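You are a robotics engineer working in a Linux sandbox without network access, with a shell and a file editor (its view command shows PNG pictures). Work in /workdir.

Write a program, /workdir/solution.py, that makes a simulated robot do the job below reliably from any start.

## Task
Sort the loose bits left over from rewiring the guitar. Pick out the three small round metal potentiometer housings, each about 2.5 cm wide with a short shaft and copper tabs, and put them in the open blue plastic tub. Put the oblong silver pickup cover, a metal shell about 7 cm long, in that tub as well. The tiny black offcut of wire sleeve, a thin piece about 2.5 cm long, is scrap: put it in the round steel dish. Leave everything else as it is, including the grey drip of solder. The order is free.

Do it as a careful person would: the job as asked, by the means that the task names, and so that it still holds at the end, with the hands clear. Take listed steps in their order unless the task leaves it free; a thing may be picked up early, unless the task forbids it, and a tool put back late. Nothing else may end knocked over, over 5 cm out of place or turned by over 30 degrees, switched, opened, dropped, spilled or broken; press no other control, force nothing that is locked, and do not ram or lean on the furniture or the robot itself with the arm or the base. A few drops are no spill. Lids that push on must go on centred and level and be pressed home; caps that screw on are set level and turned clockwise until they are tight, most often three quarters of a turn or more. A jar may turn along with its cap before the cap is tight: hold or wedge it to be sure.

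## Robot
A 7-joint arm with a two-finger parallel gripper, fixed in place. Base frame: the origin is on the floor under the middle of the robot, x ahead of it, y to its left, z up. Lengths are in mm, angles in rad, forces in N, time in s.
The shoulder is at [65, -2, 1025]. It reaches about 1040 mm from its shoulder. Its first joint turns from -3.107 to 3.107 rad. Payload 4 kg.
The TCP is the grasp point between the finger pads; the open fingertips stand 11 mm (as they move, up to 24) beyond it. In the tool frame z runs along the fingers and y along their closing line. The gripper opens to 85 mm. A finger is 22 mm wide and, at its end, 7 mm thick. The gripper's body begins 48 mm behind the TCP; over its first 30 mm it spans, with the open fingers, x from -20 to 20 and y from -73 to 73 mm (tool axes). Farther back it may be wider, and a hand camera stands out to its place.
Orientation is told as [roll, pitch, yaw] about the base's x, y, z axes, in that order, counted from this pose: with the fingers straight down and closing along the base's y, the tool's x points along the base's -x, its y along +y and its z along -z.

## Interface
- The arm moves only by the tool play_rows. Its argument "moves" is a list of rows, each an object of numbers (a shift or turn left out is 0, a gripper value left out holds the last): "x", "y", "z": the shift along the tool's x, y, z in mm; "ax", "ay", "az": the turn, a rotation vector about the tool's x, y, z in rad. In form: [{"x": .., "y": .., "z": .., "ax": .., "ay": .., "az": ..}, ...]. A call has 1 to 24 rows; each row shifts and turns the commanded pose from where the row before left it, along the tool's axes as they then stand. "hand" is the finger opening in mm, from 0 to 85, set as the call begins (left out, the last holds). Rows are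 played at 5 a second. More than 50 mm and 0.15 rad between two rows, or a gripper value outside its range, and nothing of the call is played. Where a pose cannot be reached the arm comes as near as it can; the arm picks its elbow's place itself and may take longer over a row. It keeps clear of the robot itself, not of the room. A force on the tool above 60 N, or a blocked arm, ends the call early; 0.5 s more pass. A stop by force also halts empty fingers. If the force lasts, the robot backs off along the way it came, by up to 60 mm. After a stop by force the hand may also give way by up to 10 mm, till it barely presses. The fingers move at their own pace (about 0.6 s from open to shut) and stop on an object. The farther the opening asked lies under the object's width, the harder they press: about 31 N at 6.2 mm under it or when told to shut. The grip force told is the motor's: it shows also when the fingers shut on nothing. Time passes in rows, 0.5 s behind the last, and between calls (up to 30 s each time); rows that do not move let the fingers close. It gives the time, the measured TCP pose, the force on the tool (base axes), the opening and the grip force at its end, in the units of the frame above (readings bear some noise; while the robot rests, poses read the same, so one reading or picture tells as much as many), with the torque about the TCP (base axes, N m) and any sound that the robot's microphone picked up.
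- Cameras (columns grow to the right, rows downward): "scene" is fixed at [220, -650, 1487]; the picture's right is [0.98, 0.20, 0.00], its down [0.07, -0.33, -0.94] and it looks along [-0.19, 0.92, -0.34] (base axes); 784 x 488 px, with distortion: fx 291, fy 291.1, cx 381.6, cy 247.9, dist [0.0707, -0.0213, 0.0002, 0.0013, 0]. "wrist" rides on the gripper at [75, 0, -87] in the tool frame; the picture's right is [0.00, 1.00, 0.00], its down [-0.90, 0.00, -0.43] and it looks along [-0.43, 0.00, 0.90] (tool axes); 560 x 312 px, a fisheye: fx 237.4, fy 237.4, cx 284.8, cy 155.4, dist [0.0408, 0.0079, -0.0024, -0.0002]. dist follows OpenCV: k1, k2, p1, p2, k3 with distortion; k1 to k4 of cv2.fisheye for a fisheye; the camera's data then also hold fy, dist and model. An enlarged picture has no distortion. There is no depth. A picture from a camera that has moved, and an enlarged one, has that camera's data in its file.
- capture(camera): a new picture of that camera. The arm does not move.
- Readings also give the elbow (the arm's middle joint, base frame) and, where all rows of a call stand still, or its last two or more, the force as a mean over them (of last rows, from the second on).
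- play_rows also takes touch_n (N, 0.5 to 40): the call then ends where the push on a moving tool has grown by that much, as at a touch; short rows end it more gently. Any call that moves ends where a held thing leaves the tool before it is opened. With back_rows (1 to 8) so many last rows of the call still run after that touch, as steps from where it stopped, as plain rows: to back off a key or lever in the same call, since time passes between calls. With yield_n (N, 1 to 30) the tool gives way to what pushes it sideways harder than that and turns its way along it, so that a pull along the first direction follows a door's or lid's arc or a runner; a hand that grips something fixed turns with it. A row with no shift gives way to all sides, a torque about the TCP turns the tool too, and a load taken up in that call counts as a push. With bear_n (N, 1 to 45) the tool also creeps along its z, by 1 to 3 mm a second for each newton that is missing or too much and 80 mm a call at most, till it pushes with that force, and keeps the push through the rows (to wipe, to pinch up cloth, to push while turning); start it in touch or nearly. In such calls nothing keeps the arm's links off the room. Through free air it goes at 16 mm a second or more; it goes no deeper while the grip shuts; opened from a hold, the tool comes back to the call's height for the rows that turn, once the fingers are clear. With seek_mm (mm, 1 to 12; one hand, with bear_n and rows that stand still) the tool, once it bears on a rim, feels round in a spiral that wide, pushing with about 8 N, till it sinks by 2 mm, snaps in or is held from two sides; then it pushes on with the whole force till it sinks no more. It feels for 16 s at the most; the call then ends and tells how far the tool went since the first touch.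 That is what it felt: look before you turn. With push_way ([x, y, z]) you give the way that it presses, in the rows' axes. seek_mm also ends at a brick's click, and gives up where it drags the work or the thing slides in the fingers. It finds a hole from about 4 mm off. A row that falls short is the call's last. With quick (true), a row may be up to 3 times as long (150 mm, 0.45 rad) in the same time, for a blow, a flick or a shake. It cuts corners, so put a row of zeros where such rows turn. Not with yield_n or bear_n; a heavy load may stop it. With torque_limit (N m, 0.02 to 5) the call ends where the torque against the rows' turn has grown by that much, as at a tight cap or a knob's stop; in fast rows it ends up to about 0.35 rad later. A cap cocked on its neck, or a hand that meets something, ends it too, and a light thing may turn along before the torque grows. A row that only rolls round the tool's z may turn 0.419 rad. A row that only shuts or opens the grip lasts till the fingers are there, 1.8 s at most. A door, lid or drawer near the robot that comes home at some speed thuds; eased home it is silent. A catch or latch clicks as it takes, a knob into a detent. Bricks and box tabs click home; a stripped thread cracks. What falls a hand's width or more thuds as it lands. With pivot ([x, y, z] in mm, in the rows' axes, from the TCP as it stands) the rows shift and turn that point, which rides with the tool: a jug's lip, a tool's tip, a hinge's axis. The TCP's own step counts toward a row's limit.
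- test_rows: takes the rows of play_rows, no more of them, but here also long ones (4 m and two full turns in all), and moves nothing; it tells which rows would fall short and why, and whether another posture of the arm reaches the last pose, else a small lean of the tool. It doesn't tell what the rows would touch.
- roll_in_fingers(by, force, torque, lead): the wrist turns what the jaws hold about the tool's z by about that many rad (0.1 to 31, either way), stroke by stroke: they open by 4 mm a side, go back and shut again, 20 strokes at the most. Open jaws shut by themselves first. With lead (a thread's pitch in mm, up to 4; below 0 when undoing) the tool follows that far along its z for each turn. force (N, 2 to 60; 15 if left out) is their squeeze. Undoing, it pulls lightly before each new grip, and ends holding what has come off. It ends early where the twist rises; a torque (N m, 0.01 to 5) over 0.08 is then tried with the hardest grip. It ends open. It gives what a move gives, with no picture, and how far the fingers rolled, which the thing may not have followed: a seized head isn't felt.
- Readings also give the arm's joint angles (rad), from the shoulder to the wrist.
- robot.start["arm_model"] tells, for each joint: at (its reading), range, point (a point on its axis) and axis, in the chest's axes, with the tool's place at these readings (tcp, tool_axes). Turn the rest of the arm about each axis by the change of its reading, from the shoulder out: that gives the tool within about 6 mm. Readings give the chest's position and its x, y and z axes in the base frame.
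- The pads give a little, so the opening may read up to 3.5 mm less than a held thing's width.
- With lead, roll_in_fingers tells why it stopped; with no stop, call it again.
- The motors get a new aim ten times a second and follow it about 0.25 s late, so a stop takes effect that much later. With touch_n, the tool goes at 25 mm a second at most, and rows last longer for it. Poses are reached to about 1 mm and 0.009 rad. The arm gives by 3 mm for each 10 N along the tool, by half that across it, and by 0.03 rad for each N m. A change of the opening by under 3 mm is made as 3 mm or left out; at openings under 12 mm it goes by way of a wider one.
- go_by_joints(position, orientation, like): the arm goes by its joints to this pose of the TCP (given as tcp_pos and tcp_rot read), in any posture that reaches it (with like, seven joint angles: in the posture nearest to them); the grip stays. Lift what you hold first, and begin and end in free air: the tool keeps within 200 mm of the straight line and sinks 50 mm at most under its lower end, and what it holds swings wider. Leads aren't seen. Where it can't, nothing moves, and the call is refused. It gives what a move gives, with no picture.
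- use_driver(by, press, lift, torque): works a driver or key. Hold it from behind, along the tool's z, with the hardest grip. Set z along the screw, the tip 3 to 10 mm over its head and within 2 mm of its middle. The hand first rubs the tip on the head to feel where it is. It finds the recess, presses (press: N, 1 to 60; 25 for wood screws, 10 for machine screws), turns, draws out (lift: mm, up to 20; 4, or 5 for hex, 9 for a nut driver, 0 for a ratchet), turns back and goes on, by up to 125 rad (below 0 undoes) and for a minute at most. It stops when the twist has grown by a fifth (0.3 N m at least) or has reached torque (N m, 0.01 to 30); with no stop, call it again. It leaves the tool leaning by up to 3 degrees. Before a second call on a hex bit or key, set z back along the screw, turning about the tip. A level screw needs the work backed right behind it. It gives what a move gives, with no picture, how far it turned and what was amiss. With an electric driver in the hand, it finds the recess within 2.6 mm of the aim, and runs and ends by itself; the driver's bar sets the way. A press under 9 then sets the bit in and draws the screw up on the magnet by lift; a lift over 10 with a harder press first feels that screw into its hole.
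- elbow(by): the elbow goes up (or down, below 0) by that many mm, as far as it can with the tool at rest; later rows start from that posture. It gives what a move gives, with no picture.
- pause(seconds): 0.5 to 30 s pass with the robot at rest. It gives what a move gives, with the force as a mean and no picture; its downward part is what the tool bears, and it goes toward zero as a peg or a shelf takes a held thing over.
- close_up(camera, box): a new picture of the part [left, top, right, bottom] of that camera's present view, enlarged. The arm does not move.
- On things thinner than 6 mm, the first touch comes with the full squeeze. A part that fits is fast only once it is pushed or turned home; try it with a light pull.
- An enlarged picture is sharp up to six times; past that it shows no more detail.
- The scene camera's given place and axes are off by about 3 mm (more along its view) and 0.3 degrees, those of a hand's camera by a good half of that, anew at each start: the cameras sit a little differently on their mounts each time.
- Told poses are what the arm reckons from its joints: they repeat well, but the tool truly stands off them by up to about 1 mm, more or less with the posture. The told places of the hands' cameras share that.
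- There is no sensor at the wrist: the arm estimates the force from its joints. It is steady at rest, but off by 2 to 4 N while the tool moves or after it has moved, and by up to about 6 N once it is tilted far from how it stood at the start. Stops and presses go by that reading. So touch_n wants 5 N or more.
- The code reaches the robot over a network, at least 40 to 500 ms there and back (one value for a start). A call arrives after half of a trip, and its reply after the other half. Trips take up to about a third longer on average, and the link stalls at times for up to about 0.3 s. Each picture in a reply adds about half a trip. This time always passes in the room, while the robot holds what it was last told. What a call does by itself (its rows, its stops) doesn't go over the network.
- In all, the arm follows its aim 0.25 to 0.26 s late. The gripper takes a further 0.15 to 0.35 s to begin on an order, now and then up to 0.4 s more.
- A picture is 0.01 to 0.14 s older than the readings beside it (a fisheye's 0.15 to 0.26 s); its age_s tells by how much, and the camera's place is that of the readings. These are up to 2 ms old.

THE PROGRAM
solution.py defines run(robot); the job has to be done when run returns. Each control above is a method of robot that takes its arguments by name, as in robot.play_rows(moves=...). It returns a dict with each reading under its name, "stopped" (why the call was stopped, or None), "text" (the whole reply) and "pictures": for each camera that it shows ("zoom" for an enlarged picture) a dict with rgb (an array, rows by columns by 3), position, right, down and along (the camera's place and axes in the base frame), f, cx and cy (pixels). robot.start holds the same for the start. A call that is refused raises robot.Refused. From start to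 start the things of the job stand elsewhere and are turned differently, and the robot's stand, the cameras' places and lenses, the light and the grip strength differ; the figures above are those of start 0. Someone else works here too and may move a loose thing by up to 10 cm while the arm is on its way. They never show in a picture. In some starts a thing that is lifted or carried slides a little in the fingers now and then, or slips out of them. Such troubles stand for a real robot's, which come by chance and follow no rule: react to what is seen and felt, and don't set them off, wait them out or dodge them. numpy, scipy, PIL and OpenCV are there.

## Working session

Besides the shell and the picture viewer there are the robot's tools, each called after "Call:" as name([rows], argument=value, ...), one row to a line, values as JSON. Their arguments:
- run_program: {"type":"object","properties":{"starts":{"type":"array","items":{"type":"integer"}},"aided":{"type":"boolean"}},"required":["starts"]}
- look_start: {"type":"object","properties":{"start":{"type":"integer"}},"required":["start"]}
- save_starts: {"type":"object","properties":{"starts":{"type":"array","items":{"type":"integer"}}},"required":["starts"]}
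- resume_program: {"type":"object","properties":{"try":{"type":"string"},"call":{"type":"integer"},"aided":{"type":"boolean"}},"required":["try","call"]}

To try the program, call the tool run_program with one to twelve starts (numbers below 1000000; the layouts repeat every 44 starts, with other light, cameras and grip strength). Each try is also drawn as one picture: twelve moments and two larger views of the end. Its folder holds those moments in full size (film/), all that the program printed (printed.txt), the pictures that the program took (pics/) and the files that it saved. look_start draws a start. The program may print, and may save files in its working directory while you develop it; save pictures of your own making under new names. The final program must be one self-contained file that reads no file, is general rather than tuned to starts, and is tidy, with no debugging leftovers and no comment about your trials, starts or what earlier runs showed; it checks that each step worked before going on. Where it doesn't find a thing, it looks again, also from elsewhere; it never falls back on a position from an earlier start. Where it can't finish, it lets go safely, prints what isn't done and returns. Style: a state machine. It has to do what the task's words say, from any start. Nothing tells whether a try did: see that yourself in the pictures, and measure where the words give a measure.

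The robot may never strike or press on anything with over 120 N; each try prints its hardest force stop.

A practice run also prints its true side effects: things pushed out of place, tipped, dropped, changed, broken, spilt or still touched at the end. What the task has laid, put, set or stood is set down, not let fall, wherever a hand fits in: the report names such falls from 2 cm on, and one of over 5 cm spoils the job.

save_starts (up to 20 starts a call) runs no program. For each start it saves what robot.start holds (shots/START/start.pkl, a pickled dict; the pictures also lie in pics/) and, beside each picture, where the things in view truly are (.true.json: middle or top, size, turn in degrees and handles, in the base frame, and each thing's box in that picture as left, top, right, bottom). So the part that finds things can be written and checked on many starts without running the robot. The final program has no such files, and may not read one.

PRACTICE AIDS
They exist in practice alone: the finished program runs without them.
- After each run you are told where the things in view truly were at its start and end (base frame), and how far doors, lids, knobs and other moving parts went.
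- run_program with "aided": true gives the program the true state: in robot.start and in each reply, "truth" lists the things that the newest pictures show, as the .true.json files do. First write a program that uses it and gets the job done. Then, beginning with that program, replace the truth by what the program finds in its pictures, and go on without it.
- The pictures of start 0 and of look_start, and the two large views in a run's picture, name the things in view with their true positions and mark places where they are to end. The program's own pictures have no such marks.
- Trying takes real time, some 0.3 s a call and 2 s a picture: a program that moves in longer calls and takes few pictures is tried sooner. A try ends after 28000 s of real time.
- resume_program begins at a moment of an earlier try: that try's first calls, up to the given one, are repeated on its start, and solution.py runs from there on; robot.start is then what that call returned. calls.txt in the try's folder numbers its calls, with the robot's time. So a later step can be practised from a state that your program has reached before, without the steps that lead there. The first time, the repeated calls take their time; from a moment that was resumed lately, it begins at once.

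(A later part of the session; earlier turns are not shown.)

Call:
run_program(starts=[45,46,5,19,16,8,12,15])

```text
start 45: the program ran to its end; ended at 369 s after 225 calls; force stops 0; side effects: none; picture: runs/011_start45/film.png
truly, at the start (base frame, mm): spare pot middle [656.0, 257.0, 770.0], turned -85.0 degrees; parts tub middle [330.0, 520.0, 782.0], turned -90.0 degrees; spare pot middle [520.0, 216.0, 770.0], turned -7.0 degrees; spare pot middle [664.0, 131.0, 770.0], turned 87.0 degrees; pickup cover middle [597.0, 216.0, 767.0], turned 51.0 degrees; steel parts dish middle [350.0, 250.0, 781.0], turned 180.0 degrees; dry tip sponge middle [464.0, 12.0, 811.0], turned 169.0 degrees; soldering iron middle [447.0, -78.0, 835.0], turned -11.0 degrees; extension socket middle [368.0, 65.0, 783.0], turned -10.0 degrees; soldering iron plug middle [360.0, 21.0, 783.0], turned -10.0 degrees; soldering stand middle [449.0, -64.0, 804.0], turned 169.0 degrees; soldering iron cord middle [497.0, -52.0, 767.0]; marker pen cap middle [284.0, -81.0, 767.0], turned -172.0 degrees; drill chuck middle [768.0, 317.0, 958.0], turned to 0.0 degrees (shut 0.0, open 360.0); marker pen middle [290.0, -127.0, 766.0], turned -172.0 degrees
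truly, at the end (base frame, mm): spare pot middle [351.0, 552.0, 774.0], turned 93.0 degrees; parts tub middle [330.0, 520.0, 782.0], turned -90.0 degrees; spare pot middle [321.0, 531.0, 774.0], turned 3.0 degrees; spare pot middle [306.0, 555.0, 774.0], turned 83.0 degrees; pickup cover middle [331.0, 495.0, 771.0], turned 0.0 degrees; sleeve offcut middle [354.0, 253.0, 776.0], turned 44.0 degrees; steel parts dish middle [350.0, 250.0, 781.0], turned -180.0 degrees; dry tip sponge middle [464.0, 12.0, 811.0], turned 169.0 degrees; extension socket middle [368.0, 65.0, 783.0], turned -10.0 degrees; soldering iron plug middle [360.0, 21.0, 783.0], turned -10.0 degrees; soldering iron middle [447.0, -78.0, 835.0], turned -11.0 degrees; soldering stand middle [449.0, -64.0, 804.0], turned 169.0 degrees; soldering iron cord middle [497.0, -52.0, 767.0]; marker pen cap middle [284.0, -81.0, 767.0], turned -172.0 degrees; angled jack plug middle [443.0, 376.0, 766.0], turned 85.0 degrees; drill chuck middle [768.0, 317.0, 958.0], turned to 0.0 degrees (shut 0.0, open 360.0)
truly, parts that move: drill chuck turns from 0 (shut) to 360 (open) degrees: 0 at the start, 0 to 0 on the way, 0 at the end; drill clutch ring turns from 0 (shut) to 180 (open) degrees: 0 at the start, 0 to 0 on the way, 0 at the end; soldering iron switch slides from 0 (shut) to 8 (open) mm: 0 at the start, 0 to 0 on the way, 0 at the end; drill trigger slides from 0 (shut) to 7 (open) mm: -0 at the start, -0 to -0 on the way, -0 at the end; drill battery release latch turns from 0 (shut) to 12 (open) degrees: -0 at the start, -0 to -0 on the way, -0 at the end; tuner power key slides from 0 (shut) to 2 (open) mm: -0 at the start, -0 to -0 on the way, -0 at the end; sixth string tuning peg turns from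 0 (shut) to 360 (open) degrees: 0 at the start, 0 to 0 on the way, 0 at the end; fifth string tuning peg turns from 0 (shut) to 360 (open) degrees: 0 at the start, 0 to 0 on the way, 0 at the end
Done: the pots and the cover are in the tub, the offcut is in the dish.

start 46: the program ran to its end; ended at 1032 s after 575 calls; force stops 0; side effects: none; picture: runs/011_start46/film.png
truly, at the start (base frame, mm): spare pot middle [662.0, 240.0, 770.0], turned 87.0 degrees; parts tub middle [330.0, 620.0, 782.0], turned -90.0 degrees; spare pot middle [468.0, 299.0, 770.0], turned 68.0 degrees; spare pot middle [687.0, 130.0, 770.0], turned -116.0 degrees; pickup cover middle [729.0, 241.0, 767.0], turned 7.0 degrees; steel parts dish middle [350.0, 350.0, 781.0], turned 180.0 degrees; dry tip sponge middle [464.0, 111.0, 811.0], turned 169.0 degrees; soldering iron switch middle [442.0, -3.0, 846.0], slid to 0.0 (shut 0.0, open 8.0); soldering iron middle [447.0, 22.0, 835.0], turned -11.0 degrees; soldering iron plug middle [360.0, 120.0, 783.0], turned -10.0 degrees; extension socket middle [368.0, 165.0, 783.0], turned -10.0 degrees; soldering stand middle [449.0, 36.0, 804.0], turned 169.0 degrees; soldering iron cord middle [497.0, 48.0, 767.0]; marker pen cap middle [284.0, 19.0, 767.0], turned -172.0 degrees; marker pen middle [290.0, -27.0, 766.0], turned -172.0 degrees; wiring jig middle [640.0, -160.0, 777.0], turned 180.0 degrees
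truly, at the end (base frame, mm): spare pot middle [336.0, 662.0, 774.0], turned 180.0 degrees; parts tub middle [330.0, 621.0, 782.0], turned -90.0 degrees; spare pot middle [468.0, 297.0, 770.0], turned 68.0 degrees; spare pot middle [323.0, 635.0, 774.0], turned 3.0 degrees; pickup cover middle [335.0, 595.0, 771.0], turned -1.0 degrees; sleeve offcut middle [354.0, 355.0, 776.0], turned 60.0 degrees; steel parts dish middle [350.0, 350.0, 781.0], turned 180.0 degrees; soldering iron middle [447.0, 22.0, 835.0], turned -11.0 degrees; dry tip sponge middle [464.0, 111.0, 811.0], turned 169.0 degrees; soldering stand middle [449.0, 36.0, 804.0], turned 169.0 degrees; soldering iron plug middle [360.0, 120.0, 783.0], turned -10.0 degrees; extension socket middle [368.0, 165.0, 783.0], turned -10.0 degrees; soldering iron cord middle [497.0, 48.0, 767.0]; marker pen cap middle [284.0, 19.0, 767.0], turned -172.0 degrees; marker pen middle [290.0, -27.0, 766.0], turned -172.0 degrees; wiring jig middle [630.0, -183.0, 777.0], turned -179.0 degrees
truly, parts that move: soldering iron switch slides from 0 (shut) to 8 (open) mm: 0 at the start, 0 to 0 on the way, 0 at the end; drill chuck turns from 0 (shut) to 360 (open) degrees: 0 at the start, 0 to 0 on the way, 0 at the end; drill clutch ring turns from 0 (shut) to 180 (open) degrees: 0 at the start, 0 to 0 on the way, 0 at the end; drill trigger slides from 0 (shut) to 7 (open) mm: -0 at the start, -0 to -0 on the way, -0 at the end; drill direction switch slides from -4 (shut) to 4 (open) mm: -4 at the start, -4 to -4 on the way, -4 at the end; drill battery release latch turns from 0 (shut) to 12 (open) degrees: -0 at the start, -0 to -0 on the way, -0 at the end; tuner power key slides from 0 (shut) to 2 (open) mm: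 -0 at the start, -0 to -0 on the way, -0 at the end; sixth string tuning peg turns from 0 (shut) to 360 (open) degrees: 0 at the start, 0 to 0 on the way, 0 at the end
Not done: 1 of 3 potentiometer housing(s) not seen in the tub.

start 5: the program ran to its end; ended at 336 s after 206 calls; force stops 0; side effects: none; picture: runs/011_start5/film.png
truly, at the start (base frame, mm): spare pot middle [656.0, 129.0, 770.0], turned 154.0 degrees; parts tub middle [330.0, 570.0, 782.0], turned -90.0 degrees; spare pot middle [458.0, 301.0, 770.0], turned 151.0 degrees; spare pot middle [522.0, 269.0, 770.0], turned -134.0 degrees; pickup cover middle [628.0, 291.0, 767.0], turned 5.0 degrees; sleeve offcut middle [873.0, 187.0, 762.0], turned -146.0 degrees; steel parts dish middle [350.0, 300.0, 781.0], turned 180.0 degrees; extension socket middle [368.0, 115.0, 783.0], turned -10.0 degrees; angled jack plug middle [443.0, 426.0, 766.0], turned 85.0 degrees; soldering iron plug middle [360.0, 70.0, 783.0], turned -10.0 degrees; extension lead middle [194.0, 305.0, 1494.0]; dry tip sponge middle [464.0, 61.0, 811.0], turned 169.0 degrees
truly, at the end (base frame, mm): spare pot middle [322.0, 612.0, 774.0], turned 162.0 degrees; parts tub middle [330.0, 570.0, 782.0], turned -90.0 degrees; spare pot middle [327.0, 580.0, 774.0], turned -11.0 degrees; spare pot middle [354.0, 595.0, 774.0], turned -77.0 degrees; pickup cover middle [331.0, 544.0, 771.0], turned 1.0 degrees; sleeve offcut middle [355.0, 313.0, 776.0], turned -104.0 degrees; steel parts dish middle [350.0, 300.0, 781.0], turned 180.0 degrees; dry tip sponge middle [464.0, 61.0, 811.0], turned 169.0 degrees; soldering iron middle [447.0, -28.0, 835.0], turned -11.0 degrees; extension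 socket middle [368.0, 115.0, 783.0], turned -10.0 degrees; soldering iron plug middle [360.0, 70.0, 783.0], turned -10.0 degrees; soldering stand middle [449.0, -14.0, 804.0], turned 169.0 degrees; soldering iron cord middle [497.0, -2.0, 767.0]; marker pen cap middle [284.0, -31.0, 767.0], turned -172.0 degrees; marker pen middle [290.0, -77.0, 766.0], turned -172.0 degrees; drill chuck middle [768.0, 367.0, 958.0], turned to 0.0 degrees (shut 0.0, open 360.0)
truly, parts that move: drill chuck turns from 0 (shut) to 360 (open) degrees: 0 at the start, 0 to 0 on the way, 0 at the end; drill clutch ring turns from 0 (shut) to 180 (open) degrees: 0 at the start, 0 to 0 on the way, 0 at the end; drill trigger slides from 0 (shut) to 7 (open) mm: -0 at the start, -0 to -0 on the way, -0 at the end; drill battery release latch turns from 0 (shut) to 12 (open) degrees: -0 at the start, -0 to -0 on the way, -0 at the end; tuner power key slides from 0 (shut) to 2 (open) mm: -0 at the start, -0 to -0 on the way, -0 at the end; drill direction switch slides from -4 (shut) to 4 (open) mm: -4 at the start, -4 to -4 on the way, -4 at the end; sixth string tuning peg turns from 0 (shut) to 360 (open) degrees: 0 at the start, 0 to 0 on the way, 0 at the end; fifth string tuning peg turns from 0 (shut) to 360 (open) degrees: 0 at the start, 0 to 0 on the way, 0 at the end
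Done: the pots and the cover are in the tub, the offcut is in the dish.

start 19: the program ran to its end; ended at 336 s after 210 calls; force stops 0; side effects: none; picture: runs/011_start19/film.png
truly, at the start (base frame, mm): spare pot middle [592.0, 267.0, 770.0], turned -43.0 degrees; parts tub middle [330.0, 520.0, 782.0], turned -90.0 degrees; spare pot middle [672.0, 200.0, 770.0], turned 7.0 degrees; spare pot middle [566.0, 223.0, 770.0], turned 15.0 degrees; pickup cover middle [489.0, 236.0, 767.0], turned -93.0 degrees; steel parts dish middle [350.0, 250.0, 781.0], turned 180.0 degrees; extension lead middle [167.0, 262.0, 1496.0]; angled jack plug middle [443.0, 376.0, 766.0], turned 85.0 degrees; extension socket middle [368.0, 65.0, 783.0], turned -10.0 degrees
truly, at the end (base frame, mm): spare pot middle [301.0, 551.0, 774.0], turned 89.0 degrees; parts tub middle [330.0, 520.0, 782.0], turned -90.0 degrees; spare pot middle [345.0, 550.0, 774.0], turned 107.0 degrees; spare pot middle [338.0, 525.0, 774.0], turned -1.0 degrees; pickup cover middle [331.0, 491.0, 771.0], turned -180.0 degrees; sleeve offcut middle [349.0, 262.0, 776.0], turned 89.0 degrees; steel parts dish middle [350.0, 250.0, 781.0], turned 180.0 degrees; dry tip sponge middle [464.0, 12.0, 811.0], turned 169.0 degrees; extension socket middle [362.0, 66.0, 783.0], turned -7.0 degrees; soldering iron plug middle [356.0, 22.0, 783.0], turned -7.0 degrees; soldering iron middle [447.0, -78.0, 835.0], turned -11.0 degrees; soldering stand middle [449.0, -64.0, 804.0], turned 169.0 degrees; soldering iron cord middle [497.0, -52.0, 767.0]; marker pen cap middle [284.0, -81.0, 767.0], turned -172.0 degrees; angled jack plug middle [443.0, 376.0, 766.0], turned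 85.0 degrees; drill chuck middle [768.0, 317.0, 958.0], turned to 0.0 degrees (shut 0.0, open 360.0)
truly, parts that move: drill chuck turns from 0 (shut) to 360 (open) degrees: 0 at the start, 0 to 0 on the way, 0 at the end; drill clutch ring turns from 0 (shut) to 180 (open) degrees: 0 at the start, 0 to 0 on the way, 0 at the end; soldering iron switch slides from 0 (shut) to 8 (open) mm: 0 at the start, 0 to 0 on the way, 0 at the end; drill trigger slides from 0 (shut) to 7 (open) mm: -0 at the start, -0 to -0 on the way, -0 at the end; drill battery release latch turns from 0 (shut) to 12 (open) degrees: -0 at the start, -0 to -0 on the way, -0 at the end; tuner power key slides from 0 (shut) to 2 (open) mm: -0 at the start, -0 to -0 on the way, -0 at the end; sixth string tuning peg turns from 0 (shut) to 360 (open) degrees: 0 at the start, 0 to 0 on the way, 0 at the end; fifth string tuning peg turns from 0 (shut) to 360 (open) degrees: 0 at the start, 0 to 0 on the way, 0 at the end
Done: the pots and the cover are in the tub, the offcut is in the dish.

start 16: the program ran to its end; ended at 394 s after 238 calls; force stops 0; side effects: none; picture: runs/011_start16/film.png
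truly, at the start (base frame, mm): spare pot middle [743.0, 210.0, 770.0], turned 104.0 degrees; parts tub middle [330.0, 520.0, 782.0], turned -90.0 degrees; spare pot middle [664.0, 225.0, 770.0], turned 55.0 degrees; spare pot middle [665.0, 170.0, 770.0], turned -56.0 degrees; pickup cover middle [837.0, 179.0, 767.0], turned -2.0 degrees; steel parts dish middle [350.0, 250.0, 781.0], turned 180.0 degrees; extension socket middle [368.0, 65.0, 783.0], turned -10.0 degrees; dry tip sponge middle [464.0, 12.0, 811.0], turned 169.0 degrees; soldering iron plug middle [360.0, 21.0, 783.0], turned -10.0 degrees; angled jack plug middle [443.0, 376.0, 766.0], turned 85.0 degrees; soldering iron switch middle [442.0, -103.0, 846.0], slid to 0.0 (shut 0.0, open 8.0); soldering iron middle [447.0, -78.0, 835.0], turned -11.0 degrees; soldering stand middle [449.0, -64.0, 804.0], turned 169.0 degrees; soldering iron cord middle [497.0, -52.0, 767.0]; marker pen cap middle [284.0, -81.0, 767.0], turned -172.0 degrees; drill chuck middle [768.0, 317.0, 958.0], turned to 0.0 degrees (shut 0.0, open 360.0)
truly, at the end (base frame, mm): spare pot middle [313.0, 551.0, 774.0], turned -107.0 degrees; parts tub middle [330.0, 520.0, 782.0], turned -90.0 degrees; spare pot middle [337.0, 521.0, 774.0], turned 178.0 degrees; spare pot middle [335.0, 568.0, 774.0], turned -1.0 degrees; pickup cover middle [330.0, 492.0, 771.0], turned 180.0 degrees; sleeve offcut middle [342.0, 274.0, 776.0], turned -164.0 degrees; steel parts dish middle [350.0, 250.0, 781.0], turned 180.0 degrees; dry tip sponge middle [464.0, 12.0, 811.0], turned 169.0 degrees; extension socket middle [368.0, 65.0, 783.0], turned -10.0 degrees; soldering iron plug middle [360.0, 21.0, 783.0], turned -10.0 degrees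; soldering iron middle [447.0, -78.0, 835.0], turned -11.0 degrees; soldering stand middle [449.0, -64.0, 804.0], turned 169.0 degrees; soldering iron cord middle [497.0, -52.0, 767.0]; marker pen cap middle [284.0, -81.0, 767.0], turned -172.0 degrees; angled jack plug middle [443.0, 376.0, 766.0], turned 85.0 degrees; drill chuck middle [768.0, 317.0, 958.0], turned to 0.0 degrees (shut 0.0, open 360.0)
truly, parts that move: soldering iron switch slides from 0 (shut) to 8 (open) mm: 0 at the start, 0 to 0 on the way, 0 at the end; drill chuck turns from 0 (shut) to 360 (open) degrees: 0 at the start, 0 to 0 on the way, 0 at the end; drill clutch ring turns from 0 (shut) to 180 (open) degrees: 0 at the start, 0 to 0 on the way, 0 at the end; drill trigger slides from 0 (shut) to 7 (open) mm: -0 at the start, -0 to -0 on the way, -0 at the end; drill battery release latch turns from 0 (shut) to 12 (open) degrees: -0 at the start, -0 to -0 on the way, -0 at the end; tuner power key slides from 0 (shut) to 2 (open) mm: -0 at the start, -0 to -0 on the way, -0 at the end; sixth string tuning peg turns from 0 (shut) to 360 (open) degrees: 0 at the start, 0 to 0 on the way, 0 at the end; fifth string tuning peg turns from 0 (shut) to 360 (open) degrees: 0 at the start, 0 to 0 on the way, 0 at the end
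Done: the pots and the cover are in the tub, the offcut is in the dish.

start 8: the program ran to its end; ended at 353 s after 223 calls; force stops 0; side effects: none; picture: runs/011_start8/film.png
truly, at the start (base frame, mm): spare pot middle [667.0, 134.0, 770.0], turned -150.0 degrees; parts tub middle [330.0, 570.0, 782.0], turned -90.0 degrees; spare pot middle [454.0, 256.0, 770.0], turned 129.0 degrees; spare pot middle [707.0, 185.0, 770.0], turned 56.0 degrees; pickup cover middle [729.0, 238.0, 767.0], turned 170.0 degrees; steel parts dish middle [350.0, 300.0, 781.0], turned 180.0 degrees; soldering iron middle [447.0, -28.0, 835.0], turned -11.0 degrees; dry tip sponge middle [464.0, 61.0, 811.0], turned 169.0 degrees; soldering stand middle [449.0, -14.0, 804.0], turned 169.0 degrees; soldering iron plug middle [360.0, 70.0, 783.0], turned -10.0 degrees; soldering iron cord middle [497.0, -2.0, 767.0]; extension socket middle [368.0, 115.0, 783.0], turned -10.0 degrees; marker pen cap middle [284.0, -31.0, 767.0], turned -172.0 degrees; marker pen middle [290.0, -77.0, 766.0], turned -172.0 degrees; wiring jig middle [640.0, -210.0, 777.0], turned 180.0 degrees
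truly, at the end (base frame, mm): spare pot middle [357.0, 591.0, 774.0], turned -90.0 degrees; parts tub middle [331.0, 570.0, 782.0], turned -90.0 degrees; spare pot middle [327.0, 581.0, 774.0], turned -5.0 degrees; spare pot middle [323.0, 614.0, 774.0], turned -178.0 degrees; pickup cover middle [330.0, 543.0, 771.0], turned 0.0 degrees; sleeve offcut middle [359.0, 301.0, 776.0], turned 165.0 degrees; steel parts dish middle [350.0, 300.0, 781.0], turned 180.0 degrees; dry tip sponge middle [464.0, 61.0, 811.0], turned 169.0 degrees; soldering iron middle [447.0, -28.0, 835.0], turned -11.0 degrees; extension socket middle [368.0, 115.0, 783.0], turned -10.0 degrees; soldering iron plug middle [360.0, 70.0, 783.0], turned -10.0 degrees; soldering stand middle [449.0, -14.0, 804.0], turned 169.0 degrees; soldering iron cord middle [497.0, -2.0, 767.0]; marker pen cap middle [284.0, -31.0, 767.0], turned -172.0 degrees; marker pen middle [290.0, -77.0, 766.0], turned -172.0 degrees; drill chuck middle [768.0, 367.0, 958.0], turned to 0.0 degrees (shut 0.0, open 360.0)
truly, parts that move: drill chuck turns from 0 (shut) to 360 (open) degrees: 0 at the start, 0 to 0 on the way, 0 at the end; drill clutch ring turns from 0 (shut) to 180 (open) degrees: 0 at the start, 0 to 0 on the way, 0 at the end; drill trigger slides from 0 (shut) to 7 (open) mm: -0 at the start, -0 to -0 on the way, -0 at the end; drill battery release latch turns from 0 (shut) to 12 (open) degrees: -0 at the start, -0 to -0 on the way, -0 at the end; drill direction switch slides from -4 (shut) to 4 (open) mm: -4 at the start, -4 to -4 on the way, -4 at the end; sixth string tuning peg turns from 0 (shut) to 360 (open) degrees: 0 at the start, 0 to 0 on the way, 0 at the end; fifth string tuning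 peg turns from 0 (shut) to 360 (open) degrees: 0 at the start, 0 to 0 on the way, 0 at the end; fourth string tuning peg turns from 0 (shut) to 360 (open) degrees: 0 at the start, 0 to 0 on the way, 0 at the end
Done: the pots and the cover are in the tub, the offcut is in the dish.

start 12: the program ran to its end; ended at 545 s after 345 calls; force stops 0; side effects: none; picture: runs/011_start12/film.png
truly, at the start (base frame, mm): spare pot middle [506.0, 298.0, 770.0], turned 76.0 degrees; parts tub middle [330.0, 570.0, 782.0], turned -90.0 degrees; spare pot middle [500.0, 254.0, 770.0], turned -40.0 degrees; spare pot middle [685.0, 243.0, 770.0], turned -35.0 degrees; pickup cover middle [619.0, 284.0, 767.0], turned -41.0 degrees; steel parts dish middle [350.0, 300.0, 781.0], turned 180.0 degrees; soldering iron middle [447.0, -28.0, 835.0], turned -11.0 degrees; dry tip sponge middle [464.0, 61.0, 811.0], turned 169.0 degrees; soldering stand middle [449.0, -14.0, 804.0], turned 169.0 degrees; soldering iron cord middle [497.0, -2.0, 767.0]; soldering iron plug middle [360.0, 70.0, 783.0], turned -10.0 degrees; extension socket middle [368.0, 115.0, 783.0], turned -10.0 degrees; marker pen cap middle [284.0, -31.0, 767.0], turned -172.0 degrees; marker pen middle [290.0, -77.0, 766.0], turned -172.0 degrees; wiring jig middle [640.0, -210.0, 777.0], turned 180.0 degrees
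truly, at the end (base frame, mm): spare pot middle [304.0, 593.0, 774.0], turned 133.0 degrees; parts tub middle [330.0, 570.0, 782.0], turned -90.0 degrees; spare pot middle [336.0, 583.0, 774.0], turned 9.0 degrees; spare pot middle [332.0, 619.0, 774.0], turned 19.0 degrees; pickup cover middle [330.0, 544.0, 771.0], turned 0.0 degrees; sleeve offcut middle [440.0, 302.0, 762.0], turned 43.0 degrees; steel parts dish middle [347.0, 320.0, 781.0], turned 157.0 degrees; dry tip sponge middle [464.0, 61.0, 811.0], turned 169.0 degrees; soldering iron middle [447.0, -28.0, 835.0], turned -11.0 degrees; extension socket middle [368.0, 115.0, 783.0], turned -10.0 degrees; soldering iron plug middle [360.0, 70.0, 783.0], turned -10.0 degrees; soldering stand middle [449.0, -14.0, 804.0], turned 169.0 degrees; soldering iron cord middle [497.0, -2.0, 767.0]; marker pen cap middle [284.0, -31.0, 767.0], turned -172.0 degrees; marker pen middle [290.0, -77.0, 766.0], turned -172.0 degrees; drill chuck middle [768.0, 367.0, 958.0], turned to 0.0 degrees (shut 0.0, open 360.0)
truly, parts that move: drill chuck turns from 0 (shut) to 360 (open) degrees: 0 at the start, 0 to 0 on the way, 0 at the end; drill clutch ring turns from 0 (shut) to 180 (open) degrees: 0 at the start, 0 to 0 on the way, 0 at the end; drill trigger slides from 0 (shut) to 7 (open) mm: -0 at the start, -0 to -0 on the way, -0 at the end; drill battery release latch turns from 0 (shut) to 12 (open) degrees: -0 at the start, -0 to -0 on the way, -0 at the end; sixth string tuning peg turns from 0 (shut) to 360 (open) degrees: 0 at the start, 0 to 0 on the way, 0 at the end; drill direction switch slides from -4 (shut) to 4 (open) mm: -4 at the start, -4 to -4 on the way, -4 at the end; fifth string tuning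 peg turns from 0 (shut) to 360 (open) degrees: 0 at the start, 0 to 0 on the way, 0 at the end; fourth string tuning peg turns from 0 (shut) to 360 (open) degrees: 0 at the start, 0 to 0 on the way, 0 at the end
Not done: 1 of 1 sleeve offcut(s) not seen in the dish.

start 15: the program ran to its end; ended at 392 s after 235 calls; force stops 0; side effects: none; picture: runs/011_start15/film.png
truly, at the start (base frame, mm): spare pot middle [775.0, 143.0, 770.0], turned 17.0 degrees; parts tub middle [380.0, 520.0, 782.0], turned -90.0 degrees; spare pot middle [760.0, 207.0, 770.0], turned 111.0 degrees; spare pot middle [536.0, 273.0, 770.0], turned -82.0 degrees; pickup cover middle [712.0, 140.0, 767.0], turned 102.0 degrees; steel parts dish middle [400.0, 250.0, 781.0], turned 180.0 degrees; soldering iron middle [497.0, -78.0, 835.0], turned -11.0 degrees; soldering stand middle [499.0, -64.0, 804.0], turned 169.0 degrees; marker pen middle [340.0, -127.0, 766.0], turned -172.0 degrees; marker pen cap middle [334.0, -81.0, 767.0], turned -172.0 degrees; dry tip sponge middle [514.0, 12.0, 811.0], turned 169.0 degrees; soldering iron plug middle [410.0, 21.0, 783.0], turned -10.0 degrees; soldering iron cord middle [547.0, -52.0, 767.0]; extension socket middle [418.0, 65.0, 783.0], turned -10.0 degrees; wiring jig middle [690.0, -260.0, 777.0], turned -180.0 degrees; solder reel middle [593.0, -397.0, 773.0], turned 180.0 degrees
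truly, at the end (base frame, mm): spare pot middle [388.0, 562.0, 774.0], turned 147.0 degrees; parts tub middle [380.0, 520.0, 782.0], turned -90.0 degrees; spare pot middle [355.0, 547.0, 774.0], turned 107.0 degrees; spare pot middle [389.0, 528.0, 774.0], turned 21.0 degrees; pickup cover middle [380.0, 493.0, 771.0], turned -180.0 degrees; sleeve offcut middle [406.0, 251.0, 776.0], turned 165.0 degrees; steel parts dish middle [400.0, 250.0, 781.0], turned 180.0 degrees; dry tip sponge middle [514.0, 12.0, 811.0], turned 169.0 degrees; extension socket middle [418.0, 65.0, 783.0], turned -10.0 degrees; soldering iron plug middle [410.0, 21.0, 783.0], turned -10.0 degrees; soldering iron middle [497.0, -78.0, 835.0], turned -11.0 degrees; soldering stand middle [499.0, -64.0, 804.0], turned 169.0 degrees; soldering iron cord middle [547.0, -52.0, 767.0]; marker pen cap middle [334.0, -81.0, 767.0], turned -172.0 degrees; marker pen middle [340.0, -127.0, 766.0], turned -172.0 degrees; angled jack plug middle [493.0, 376.0, 766.0], turned 85.0 degrees
truly, parts that move: drill chuck turns from 0 (shut) to 360 (open) degrees: 0 at the start, 0 to 0 on the way, 0 at the end; soldering iron switch slides from 0 (shut) to 8 (open) mm: 0 at the start, 0 to 0 on the way, 0 at the end; drill clutch ring turns from 0 (shut) to 180 (open) degrees: 0 at the start, 0 to 0 on the way, 0 at the end; drill trigger slides from 0 (shut) to 7 (open) mm: -0 at the start, -0 to -0 on the way, -0 at the end; drill battery release latch turns from 0 (shut) to 12 (open) degrees: -0 at the start, -0 to -0 on the way, -0 at the end; tuner power key slides from 0 (shut) to 2 (open) mm: -0 at the start, -0 to -0 on the way, -0 at the end; sixth string tuning peg turns from 0 (shut) to 360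 (open) degrees: 0 at the start, 0 to 0 on the way, 0 at the end; fifth string tuning peg turns from 0 (shut) to 360 (open) degrees: 0 at the start, 0 to 0 on the way, 0 at the end
Done: the pots and the cover are in the tub, the offcut is in the dish.
```

```bash
cd /workdir && grep -vE '^elbow|^path' runs/011_start46/log.txt | cut -c1-260 | head -220
```

```text
== prepare 0.0 0
== survey 11.5 0
tub 0.6 [329. 620.] 1.57 757.8
dish 0.41 [350. 350.] 0.0 757.8
seen pickup [([729.0, 243.0], [0.0, 0.0, 0.1, 0.2, 0.2], 0)]
seen potent [([663.0, 240.0], [0.0, 0.1, 0.1, 0.3], 0), ([688.0, 131.0], [0.1, 0.2, 0.2, 0.2], -1), ([468.0, 298.0], [0.1, 0.3, 0.4], 1), ([643.0, -171.0], [0.1], 0), ([534.0, 609.0], [1.8], 0)]
seen sleeve [([649.0, 169.0], [0.3, 0.4, 0.4, 0.5, 0.5], 0), ([607.0, -123.0], [1.3, 1.5], -5), ([663.0, 249.0], [1.3], 0), ([629.0, 122.0], [1.8], 0)]
== choose 53.0 18
== inspect 53.0 18
found pickup [729. 243.] [([729.3, 241.0], 0.23)]
== approach 72.5 19
grasp cost 0.5
grasp [729.3 241. ] [726.06 240.62 782.17  -3.02   0.25   0.03] 0.25 42
near [([730.4, 242.4], 0.07)]
== pick 81.4 20
touch [-0.06 -0.29  2.23  0.   -0.    0.  ] [-0.1, 0.1, 2.6] stopped in row 9: the force on the tool changed by
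shut 29.1 38.9 [-0.9, 0.6, 1.1] [-0.2 -0.2  4.2 -0.  -0.   0. ]
== carry 93.7 20
set-down cost -1.6
track tub (0.35, array([332., 622.]), 1.57)
spot [333.87 593.85 792.18  -3.14   0.2    0.  ] 29.1
== set_down 101.9 21
touch [-0.17  0.65 -0.48 -0.    0.01  0.  ] [0.0, -0.8, 2.6] stopped in row 11: the force on the tool changed b
== take_stock 116.0 22
track tub (0.6, array([330., 621.]), 1.57)
contents [([-27.0, -4.0], 1819)] [1, 0, 0]
== choose 122.8 24
== inspect 122.8 24
found potent [663. 240.] [([687.8, 129.8], 0.06), ([662.1, 240.1], 0.16)]
== approach 132.3 25
grasp cost 0.3
grasp [662.1 240.1] [660.39 240.11 784.26  -3.17   0.12  -0.  ] 0.125 36.5
near []
FAILED LOOK
== choose 141.7 26
== inspect 141.7 26
found potent [662. 240.] [([689.1, 130.8], 0.0), ([745.1, 252.8], 0.11)]
== approach 147.5 27
grasp cost 1.2
grasp [745.1 252.8] [741.07 252.67 785.49  -3.1    0.37   0.02] 0.375 36.5
near [([745.1, 252.3], 0.22)]
== pick 151.3 28
touch [-0.07  0.13 -0.09 -0.    0.   -0.  ] [0.3, -0.4, 2.2] stopped in row 10: the force on the tool changed b
shut 24.1 38.8 [-0.4, -1.2, 0.3] [ 0.3  0.6  1.2  0.  -0.   0. ]
== carry 163.8 28
set-down cost -6.3
track tub (0.33, array([329., 620.]), 1.57)
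spot [336.73 663.11 794.07  -1.57  -0.     0.2 ] 24.1
== set_down 177.4 29
touch [-0.43 -1.01 -1.57  0.   -0.   -0.  ] [0.4, -1.9, 1.5] stopped in row 13: the force on the tool changed b
== take_stock 192.2 30
track tub (0.6, array([329., 621.]), 1.57)
contents [([-27.0, -5.0], 1866), ([44.0, -7.0], 493)] [1, 1, 0]
== choose 195.5 32
== inspect 195.5 32
found potent [688. 131.] [([687.3, 129.5], 0.08)]
== approach 205.5 33
grasp cost 0.3
grasp [687.3 129.5] [685.75 130.29 784.16  -3.63   0.11  -0.06] 0.125 36.5
near [([689.0, 131.2], 0.03)]
== pick 221.0 34
touch [-0.06  0.52  0.24 -0.   -0.    0.  ] [-0.4, -0.7, 2.5] stopped in row 9: the force on the tool changed by
shut 24.1 39.5 [0.6, -0.3, 1.1] [-0.2 -0.6  1.1 -0.  -0.   0. ]
== carry 233.4 34
set-down cost 1.3
track tub (0.33, array([329., 620.]), 1.57)
spot [321.98 631.41 789.35  -1.57  -0.     0.12] 24.1
== set_down 249.7 35
touch [-0.08 -0.11  0.05 -0.01  0.   -0.  ] [0.0, -0.1, 1.5] stopped in row 11: the force on the tool changed b
== take_stock 264.1 36
track tub (0.6, array([329., 621.]), 1.57)
contents [([-27.0, -5.0], 1869), ([7.0, 7.0], 510), ([44.0, -6.0], 491)] [1, 2, 0]
== choose 269.4 38
== inspect 269.4 38
found potent [468. 298.] [([468.0, 298.8], 0.07)]
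== approach 276.6 39
grasp cost 0.3
grasp [468.  298.8] [469.57 298.14 784.4   -0.4   -0.12   0.05] 0.125 36.5
near [([469.0, 296.9], 0.04)]
== pick 284.4 40
touch [-0.12  0.35 -0.1  -0.    0.   -0.01] [-0.7, 0.2, 1.0] stopped in row 11: the force on the tool changed b
shut 24.1 38.6 [0.3, 0.4, 1.0] [ 0.2 -0.9  0.9  0.  -0.   0. ]
== carry 297.0 40
set-down cost 39.3
track tub (0.33, array([330., 620.]), 1.58)
spot [329.43 635.11 789.35  -1.83   0.03   0.12] 24.1
== set_down 308.3 41
touch [ 0.17  0.49 20.65 -0.   -0.    0.  ] [-0.7, -0.9, 2.6] stopped in row 4: the force on the tool changed by
FAILED SET-DOWN 20.651112266330756
== carry 314.9 41
set-down cost 38.9
track tub (0.34, array([330., 620.]), 1.57)
spot [329.28 635.1  789.35  -1.82   0.03   0.12] 24.1
== set_down 318.5 42
touch [ 0.32  0.5  20.75 -0.   -0.   -0.  ] [-0.6, -0.7, 1.4] stopped in row 4: the force on the tool changed by
FAILED SET-DOWN 20.75111226633078
== carry 325.0 42
set-down cost 38.9
track tub (0.34, array([330., 620.]), 1.57)
spot [329.43 635.11 789.35  -1.83   0.03   0.12] 24.1
== set_down 328.6 43
touch [ 0.47 -0.01 20.55 -0.   -0.   -0.  ] [-2.2, -0.6, 3.6] stopped in row 4: the force on the tool changed by
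FAILED SET-DOWN 20.551112266330733
== carry 335.2 43
set-down cost 38.9
track tub (0.34, array([329., 620.]), 1.57)
spot [328.43 635.11 789.35  -1.83   0.03   0.12] 24.1
== set_down 339.1 44
touch [ 0.37  0.59 20.65 -0.   -0.    0.  ] [-0.1, -0.2, 2.6] stopped in row 4: the force on the tool changed by
FAILED SET-DOWN 20.651112266330756
== carry 345.7 44
set-down cost 38.9
track tub (0.33, array([330., 620.]), 1.57)
spot [329.43 635.11 789.35  -1.83   0.03   0.12] 24.1
== set_down 349.4 45
touch [ 0.77  0.59 20.75  0.   -0.   -0.  ] [-1.0, -0.9, 2.1] stopped in row 4: the force on the tool changed by
FAILED SET-DOWN 20.75111226633078
== carry 356.0 45
set-down cost 38.9
track tub (0.34, array([330., 621.]), 1.57)
spot [329.43 636.11 789.35  -1.83   0.03   0.12] 24.1
== set_down 359.9 46
touch [ 0.87  0.79 20.75  0.01  0.    0.  ] [-2.0, -1.1, 1.5] stopped in row 4: the force on the tool changed by
FAILED SET-DOWN 20.75111226633078
== carry 366.4 46
== put_back 366.4 46
touch [0.1 0.1 0.4 0.  0.  0. ] [-0.5, -0.1, 1.3] stopped in row 11: the force on the tool changed b
== choose 384.8 46
== inspect 384.8 46
found potent [ 643. -171.] [([639.6, -159.2], 0.17)]
== approach 395.0 47
grasp cost 39.5
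grasp [ 639.6 -159.2] [ 638.51 -160.55  784.3    -2.24    0.08    0.1 ] 0.125 36.5
near [([634.7, -165.4], 0.54)]
== pick 400.1 48
touch [-0.66 -0.52 18.    0.01 -0.    0.  ] [-1.3, -0.9, 2.1] stopped in row 3: the force on the tool changed by
FAILED PICK
== choose 407.8 48
== inspect 407.8 48
found potent [ 635. -165.] [([640.5, -159.2], 0.08)]
== approach 413.5 49
grasp cost 28.2
grasp [ 640.5 -159.2] [ 640.47 -159.17  783.11   -2.29    0.      0.  ] 0.0 36.5
near []
== pick 419.9 50
touch [-0.27  0.97 17.79 -0.    0.    0.  ] [-0.5, -0.9, 3.4] stopped in row 3: the force on the tool changed by
FAILED PICK
== choose 427.7 50
== inspect 427.7 50
found potent [ 640. -159.] [([640.2, -158.2], 0.17)]
== approach 432.8 51
grasp cost 52.5
grasp [ 640.2 -158.2] [ 640.22 -158.2   781.23   -3.24    0.      0.  ] 0.0 49.5
near []
== pick 441.5 52
touch [ 0.38  0.5  17.97  0.01  0.   -0.  ] [-1.5, -0.8, 1.6] stopped in row 3: the force on the tool changed by
FAILED PICK
== choose 449.1 52
== inspect 449.1 52
found potent [ 640. -158.] [([640.4, -159.5], 0.23)]
== approach 454.2 53
grasp cost 59.5
grasp [ 640.4 -159.5] [ 640.39 -159.48  781.23   -3.36    0.      0.  ] 0.0 49.5
near []
== pick 460.2 54
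touch [ 0.51 -0.12 17.97 -0.    0.   -0.  ] [-1.1, 0.4, 2.7] stopped in row 3: the force on the tool changed by
FAILED PICK
== choose 467.9 54
== inspect 467.9 54
found potent [ 640. -159.] [([640.7, -159.8], 0.27)]
== approach 474.4 55
grasp cost 67.3
grasp [ 640.7 -159.8] [ 639.49 -158.96  782.44   -3.73    0.1    -0.07] 0.125 49.5
near []
== pick 479.4 56
touch [-1.29  1.46 17.96 -0.   -0.   -0.  ] [-2.3, -1.1, 2.6] stopped in row 3: the force on the tool changed by
FAILED PICK
== choose 487.1 56
== inspect 487.1 56
found potent [ 641. -160.] [([641.6, -160.4], 0.12)]
== approach 492.5 57
grasp cost 72.3
grasp [ 641.6 -160.4] [ 641.6  -160.37  783.11   -2.18    0.      0.  ] 0.0 36.5
near []
== pick 502.7 58
touch [ 0.1   0.47 17.89  0.   -0.   -0.  ] [-2.2, -1.0, 3.1] stopped in row 3: the force on the tool changed by
FAILED PICK
== choose 510.4 58
== inspect 510.4 58
found potent [ 642. -160.] [([639.3, -159.6], 0.14)]
== approach 517.0 59
grasp cost 71.2
grasp [ 639.3 -159.6] [ 639.28 -159.62  783.11   -2.16    0.      0.  ] 0.0 36.5
near []
== pick 525.0 60
touch [ 1.32 -0.08 28.99 -0.    0.01 -0.  ] [-1.9, -1.6, 3.0] stopped in row 2: the force on the tool changed by
FAILED PICK
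== choose 532.3 60
== inspect 532.3 60
found potent [ 639. -160.] [([642.2, -159.4], 0.14)]
== approach 539.0 61
grasp cost 60.7
grasp [ 642.2 -159.4] [ 642.16 -159.36  783.61   -2.22    0.      0.  ] 0.0 31.5
near []
== pick 546.9 62
touch [ 0.54 -1.04 28.59 -0.   -0.    0.  ] [-1.1, -0.3, 1.5] stopped in row 2: the force on the tool changed by
FAILED PICK
== choose 554.1 62
== inspect 554.1 62
found potent [ 642. -159.] [([639.4, -158.9], 0.25)]
== approach 559.2 63
grasp cost 69.6
grasp [ 639.4 -158.9] [ 639.36 -158.87  781.23   -3.75    0.      0.  ] 0.0 49.5
near []
== pick 568.9 64
touch [ 0.34  0.47 17.87  0.    0.01 -0.01] [-2.4, 1.0, 2.8] stopped in row 3: the force on the tool changed by
FAILED PICK
== choose 576.5 64
== inspect 576.5 64
found potent [ 639. -159.] [([641.5, -159.7], 0.21)]
```

```bash
cd /workdir && grep -vE '^elbow' runs/011_start12/log.txt | cut -c1-260 | awk '/sleeve/{c++} c>=2' | head -150; for s in 45 5 19 16 8 15; do echo == $s; grep -E 'STOP|FAILED|SLIP|NO PATH|grasp cost' runs/011_start$s/log.txt | cut -c1-250; done
```

```text
found sleeve [757. 272.] [([755.6, 272.8], 0.37)]
== approach 291.4 45
grasp cost 8.9
path cost 2.0 [[645.4, 252.2, 1060.0, -2.6, 0.6, 0.3], [697.4, 254.1, 825.4, -2.8, 0.8, 0.3]]
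grasp [755.6 272.8] [744.9  269.34 783.73  -2.83   0.83   0.27] 0.875 17
near [([754.8, 273.3], 0.21)]
== pick 300.0 46
touch [-0.65  0.12  0.27 -0.   -0.    0.  ] [-1.5, 1.2, 1.7] stopped in row 10: the force on the tool changed b
shut 4.3 32.4 [-0.1, 0.3, -0.2] [ 0.7  0.1  0.6  0.  -0.  -0. ]
== carry 310.9 46
set-down cost 1.3
path cost 2.3 [[605.2, 281.4, 840.4, -2.8, 0.8, 0.3], [350.9, 301.4, 840.4, -1.3, -0.2, 0.8]]
STOP stopped in row 5: the held thing left the tool; the commande [447.   294.4  840.    -1.88   0.17   0.63] [14.38 -0.56 -0.37 -0.08  0.05 -0.03] [-0.1, 1.9, -0.6] [-0.478, 1.307, -1.503, 2.121, 1.642, 0.766, -0.487]
== carry 320.8 46
== recover 320.8 46
SLIP [447.  294.4 840.   -1.9   0.2   0.6]
== inspect 320.8 46
path cost 1.3 [[434.4, 265.4, 1059.7, -2.0, 0.2, 0.4]]
found sleeve [447. 294.] [([466.5, 299.5], 0.3)]
== approach 324.5 47
grasp cost 4.1
path cost 1.8 [[472.8, 305.3, 849.6, 0.7, -0.1, -0.1]]
grasp [466.5 299.5] [466.81 299.79 785.1    0.74  -0.09  -0.08] 0.125 25.8
near [([466.7, 298.1], 0.19)]
== pick 337.7 48
touch [ 0.4  -0.14 -0.   -0.    0.   -0.  ] [-1.5, -0.9, 1.3] stopped in row 9: the force on the tool changed by
shut 4.3 31.3 [0.2, -0.9, 2.2] [-0.3  0.8  2.5 -0.   0.  -0. ]
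== carry 348.6 48
set-down cost 0.1
path cost 1.2 [[469.8, 301.5, 843.7, 0.7, -0.1, -0.1], [410.4, 301.4, 843.7, 0.7, -0.1, -0.1], [350.9, 301.4, 843.7, 0.8, -0.1, -0.1]]
STOP stopped in row 5: the held thing left the tool; the commande [375.6  301.4  844.2    0.76  -0.09  -0.09] [24.7   0.    0.52 -0.02  0.    0.  ] [-0.2, -0.1, -0.9] [0.08, 1.175, -1.45, 1.674, 1.086, 1.497, 2.218]
== carry 351.8 48
== recover 351.8 48
SLIP [375.6 301.4 844.2   0.8  -0.1  -0.1]
== inspect 352.9 48
path cost 1.2 [[397.6, 278.6, 1059.7, -0.8, -0.3, 0.3]]
found sleeve [376. 301.] []
== take_stock 361.1 49
path cost 0.6 [[372.9, 278.6, 949.7, -0.8, -0.3, 0.3]]
track dish (0.59, array([348., 299.]), 0.0)
contents [] [1, 3, 0]
== choose 363.4 51
== inspect 363.4 51
path cost 0.5 [[371.9, 278.1, 1010.3, -0.8, -0.3, 0.3], [370.9, 277.4, 1059.7, -0.8, -0.3, 0.3], [369.9, 276.6, 1059.7, -0.8, -0.3, 0.3]]
found sleeve [348. 299.] []
== choose 366.4 52
== search 366.4 52
path cost 0.8 [[445.1, 268.6, 1060.0, -0.8, -0.3, 0.3], [520.0, 260.0, 1060.0, -2.5, 0.4, 0.3]]
path cost 0.9 [[680.0, 200.0, 1060.0, -2.8, 0.4, 0.1]]
path cost 1.4 [[760.0, -20.0, 1060.0, -3.1, 0.4, 0.0]]
path cost 0.9 [[600.0, -60.0, 1060.0, -3.2, 0.4, -0.0]]
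path cost 1.3 [[470.0, 130.0, 1060.0, -2.8, 0.4, 0.1]]
path cost 1.9 [[620.0, 400.0, 1060.0, -2.2, 0.3, 0.3]]
path cost 1.1 [[460.0, 520.0, 1060.0, -1.8, 0.1, 0.4]]
path cost 0.8 [[380.0, 400.0, 1060.0, -1.5, -0.0, 0.4]]
seen sleeve [([440.0, 303.0], [0.6, 0.7], -1), ([785.0, 514.0], [1.3], 0), ([261.0, 744.0], [1.9], 0)]
== choose 405.7 60
== inspect 405.7 60
path cost 0.8 [[439.6, 271.7, 1059.7, -1.6, -0.0, 0.4]]
found sleeve [440. 303.] [([437.6, 303.6], 0.66)]
== approach 409.7 61
grasp cost 31.9
path cost 1.2 [[423.1, 298.4, 848.9, -2.8, 0.2, 0.1]]
grasp [437.6 303.6] [438.2  303.86 785.89  -2.79   0.23   0.09] 0.25 25.8
near [([439.6, 302.9], 0.5)]
== pick 420.7 62
touch [ 0.83  0.32  9.51  0.   -0.    0.  ] [-0.9, -2.2, 3.5] stopped in row 4: the force on the tool changed by
FAILED PICK
== choose 429.0 62
== inspect 429.0 62
path cost 1.2 [[416.8, 280.9, 1059.7, -2.4, 0.3, 0.3]]
found sleeve [440. 303.] [([439.2, 303.4], 0.57)]
== approach 433.8 63
grasp cost 47.2
path cost 1.2 [[424.7, 298.2, 848.9, -2.8, 0.2, 0.1]]
grasp [439.2 303.4] [439.84 303.66 785.89  -2.79   0.23   0.09] 0.25 25.8
near [([439.5, 302.9], 0.57)]
== pick 439.1 64
STOP None [436.6  301.9  820.    -2.8    0.25   0.09] [ 3.47  1.34  5.04 -0.01  0.01  0.  ] [4.2, 2.6, 8.6] [-0.024, 1.204, -1.466, 1.936, 1.529, 1.342, -1.578]
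FAILED PICK
STOP None [422.   296.1  844.1   -2.79   0.22   0.08] [-2.99 -1.51 -4.77  0.   -0.01 -0.01] [-0.5, -0.1, -1.1] [-0.037, 1.154, -1.51, 1.936, 1.438, 1.363, -1.546]
== choose 443.8 64
== inspect 443.8 64
path cost 1.3 [[416.7, 280.9, 1059.7, -2.4, 0.3, 0.3]]
found sleeve [440. 303.] [([439.4, 303.5], 0.52)]
== approach 448.8 65
grasp cost 54.6
path cost 1.2 [[424.9, 298.2, 848.9, -2.8, 0.2, 0.1]]
grasp [439.4 303.5] [440.03 303.68 785.89  -2.79   0.23   0.09] 0.25 25.8
near [([439.4, 302.7], 0.53)]
== pick 454.5 66
STOP None [436.7  301.8  819.4   -2.8    0.25   0.09] [ 3.66  1.46  4.44 -0.    0.01  0.01] [5.5, 1.5, 8.1] [-0.024, 1.19, -1.45, 1.936, 1.52, 1.319, -1.569]
FAILED PICK
== choose 459.2 66
== inspect 459.2 66
path cost 1.3 [[416.6, 280.7, 1059.7, -2.4, 0.3, 0.3]]
found sleeve [439. 303.] [([439.6, 303.2], 0.49)]
== approach 462.9 67
grasp cost 57.8
path cost 1.2 [[424.9, 298.1, 849.1, -2.8, 0.2, 0.1]]
grasp [439.6 303.2] [440.11 303.43 786.15  -2.8    0.24   0.08] 0.25 20.8
near [([439.6, 302.8], 0.54)]
== pick 467.0 68
STOP None [437.2  300.8  819.7   -2.81   0.25   0.09] [ 4.08  0.32  4.49 -0.    0.01  0.01] [4.1, 0.1, 6.6] [-0.024, 1.18, -1.44, 1.936, 1.513, 1.311, -1.578]
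FAILED PICK
== choose 471.7 68
== inspect 471.7 68
path cost 1.2 [[416.8, 280.8, 1059.7, -2.4, 0.3, 0.3]]
found sleeve [440. 303.] [([439.4, 303.2], 0.47)]
== approach 475.9 69
grasp cost 66.4
path cost 1.2 [[424.8, 298.0, 849.1, -2.8, 0.2, 0.1]]
grasp [439.4 303.2] [439.96 303.36 786.15  -2.8    0.24   0.08] 0.25 20.8
near [([439.5, 302.6], 0.52)]
== pick 479.9 70
STOP None [436.2  301.9  820.1   -2.81   0.25   0.09] [ 3.16  1.57  4.89 -0.01  0.01  0.  ] [4.1, -0.3, 8.7] [-0.021, 1.176, -1.436, 1.932, 1.506, 1.307, -1.58]
FAILED PICK
STOP None [422.5  295.6  844.8   -2.79   0.23   0.08] [-2.37 -1.86 -4.32  0.01 -0.01 -0.  ] [-0.5, -0.2, -0.4] [-0.033, 1.122, -1.48, 1.941, 1.426, 1.326, -1.546]
== choose 484.7 70
== inspect 484.7 70
path cost 1.3 [[416.7, 280.6, 1059.7, -2.4, 0.3, 0.3]]
found sleeve [440. 303.] [([439.4, 303.5], 0.35)]
== approach 490.6 71
grasp cost 84.0
path cost 1.2 [[425.1, 297.7, 848.9, -2.8, 0.2, 0.1]]
grasp [439.4 303.5] [439.97 303.71 785.89  -2.76   0.23   0.09] 0.25 25.8
near [([439.5, 302.9], 0.47)]
== pick 495.8 72
STOP None [436.2  301.1  819.2   -2.76   0.24   0.1 ] [ 2.98  0.8   4.24 -0.01  0.01  0.  ] [4.6, 1.6, 6.5] [-0.031, 1.216, -1.478, 1.937, 1.532, 1.347, -1.538]
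FAILED PICK
== choose 500.5 72
== inspect 500.5 72
path cost 1.3 [[416.7, 280.9, 1059.7, -2.4, 0.3, 0.3]]
found sleeve [440. 303.] [([439.2, 303.4], 0.43)]
== approach 505.4 73
grasp cost 83.4
path cost 1.2 [[424.6, 298.2, 849.1, -2.8, 0.2, 0.1]]
grasp [439.2 303.4] [439.75 303.62 786.15  -2.8    0.24   0.08] 0.25 20.8
near [([439.5, 302.7], 0.42)]
== pick 510.7 74
STOP None [436.   301.6  819.4   -2.8    0.24   0.09] [ 3.    1.21  4.19 -0.    0.01  0.  ] [3.9, 1.2, 5.6] [-0.021, 1.185, -1.445, 1.932, 1.511, 1.319, -1.567]
FAILED PICK
== choose 515.4 74
== inspect 515.4 74
path cost 1.3 [[416.7, 280.7, 1059.7, -2.4, 0.3, 0.3]]
found sleeve [439. 303.] [([439.6, 303.3], 0.42)]
== approach 519.1 75
grasp cost 93.8
path cost 1.2 [[425.1, 298.1, 848.9, -2.8, 0.2, 0.1]]
grasp [439.6 303.3] [440.22 303.51 785.89  -2.8    0.24   0.08] 0.25 25.8
== 45
grasp cost 0.3
grasp cost 0.3
FAILED PICK
grasp cost 0.3
grasp cost 2.7
grasp cost 0.3
grasp cost 8.4
== 5
grasp cost 1.1
grasp cost 0.8
grasp cost 0.3
grasp cost 2.0
grasp cost 2.6
== 19
grasp cost 0.3
grasp cost 1.5
grasp cost 0.4
grasp cost 0.3
grasp cost 3.2
== 16
grasp cost 9.9
grasp cost 0.5
grasp cost 4.6
grasp cost 2.7
grasp cost 15.4
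== 8
grasp cost 5.1
grasp cost 0.3
grasp cost 0.3
grasp cost 1.3
grasp cost 0.3
== 15
grasp cost 0.3
STOP stopped in row 5: the held thing left the tool; the commande [622.9  246.5  835.5   -4.26   0.05  -0.1 ] [ 68.4  -78.57  -4.55  -0.2   -0.01  -0.02] [-1.3, -0.5, -0.4] [0.031, 1.25, -1.295, 1.091, 1.25, 1.553, -2.178]
SLIP [622.9 246.5 835.5  -4.3   0.   -0.1]
grasp cost 0.3
grasp cost 1.7
grasp cost 3.2
grasp cost 0.3
FAILED LOOK
grasp cost 0.3
grasp cost 0.3
```

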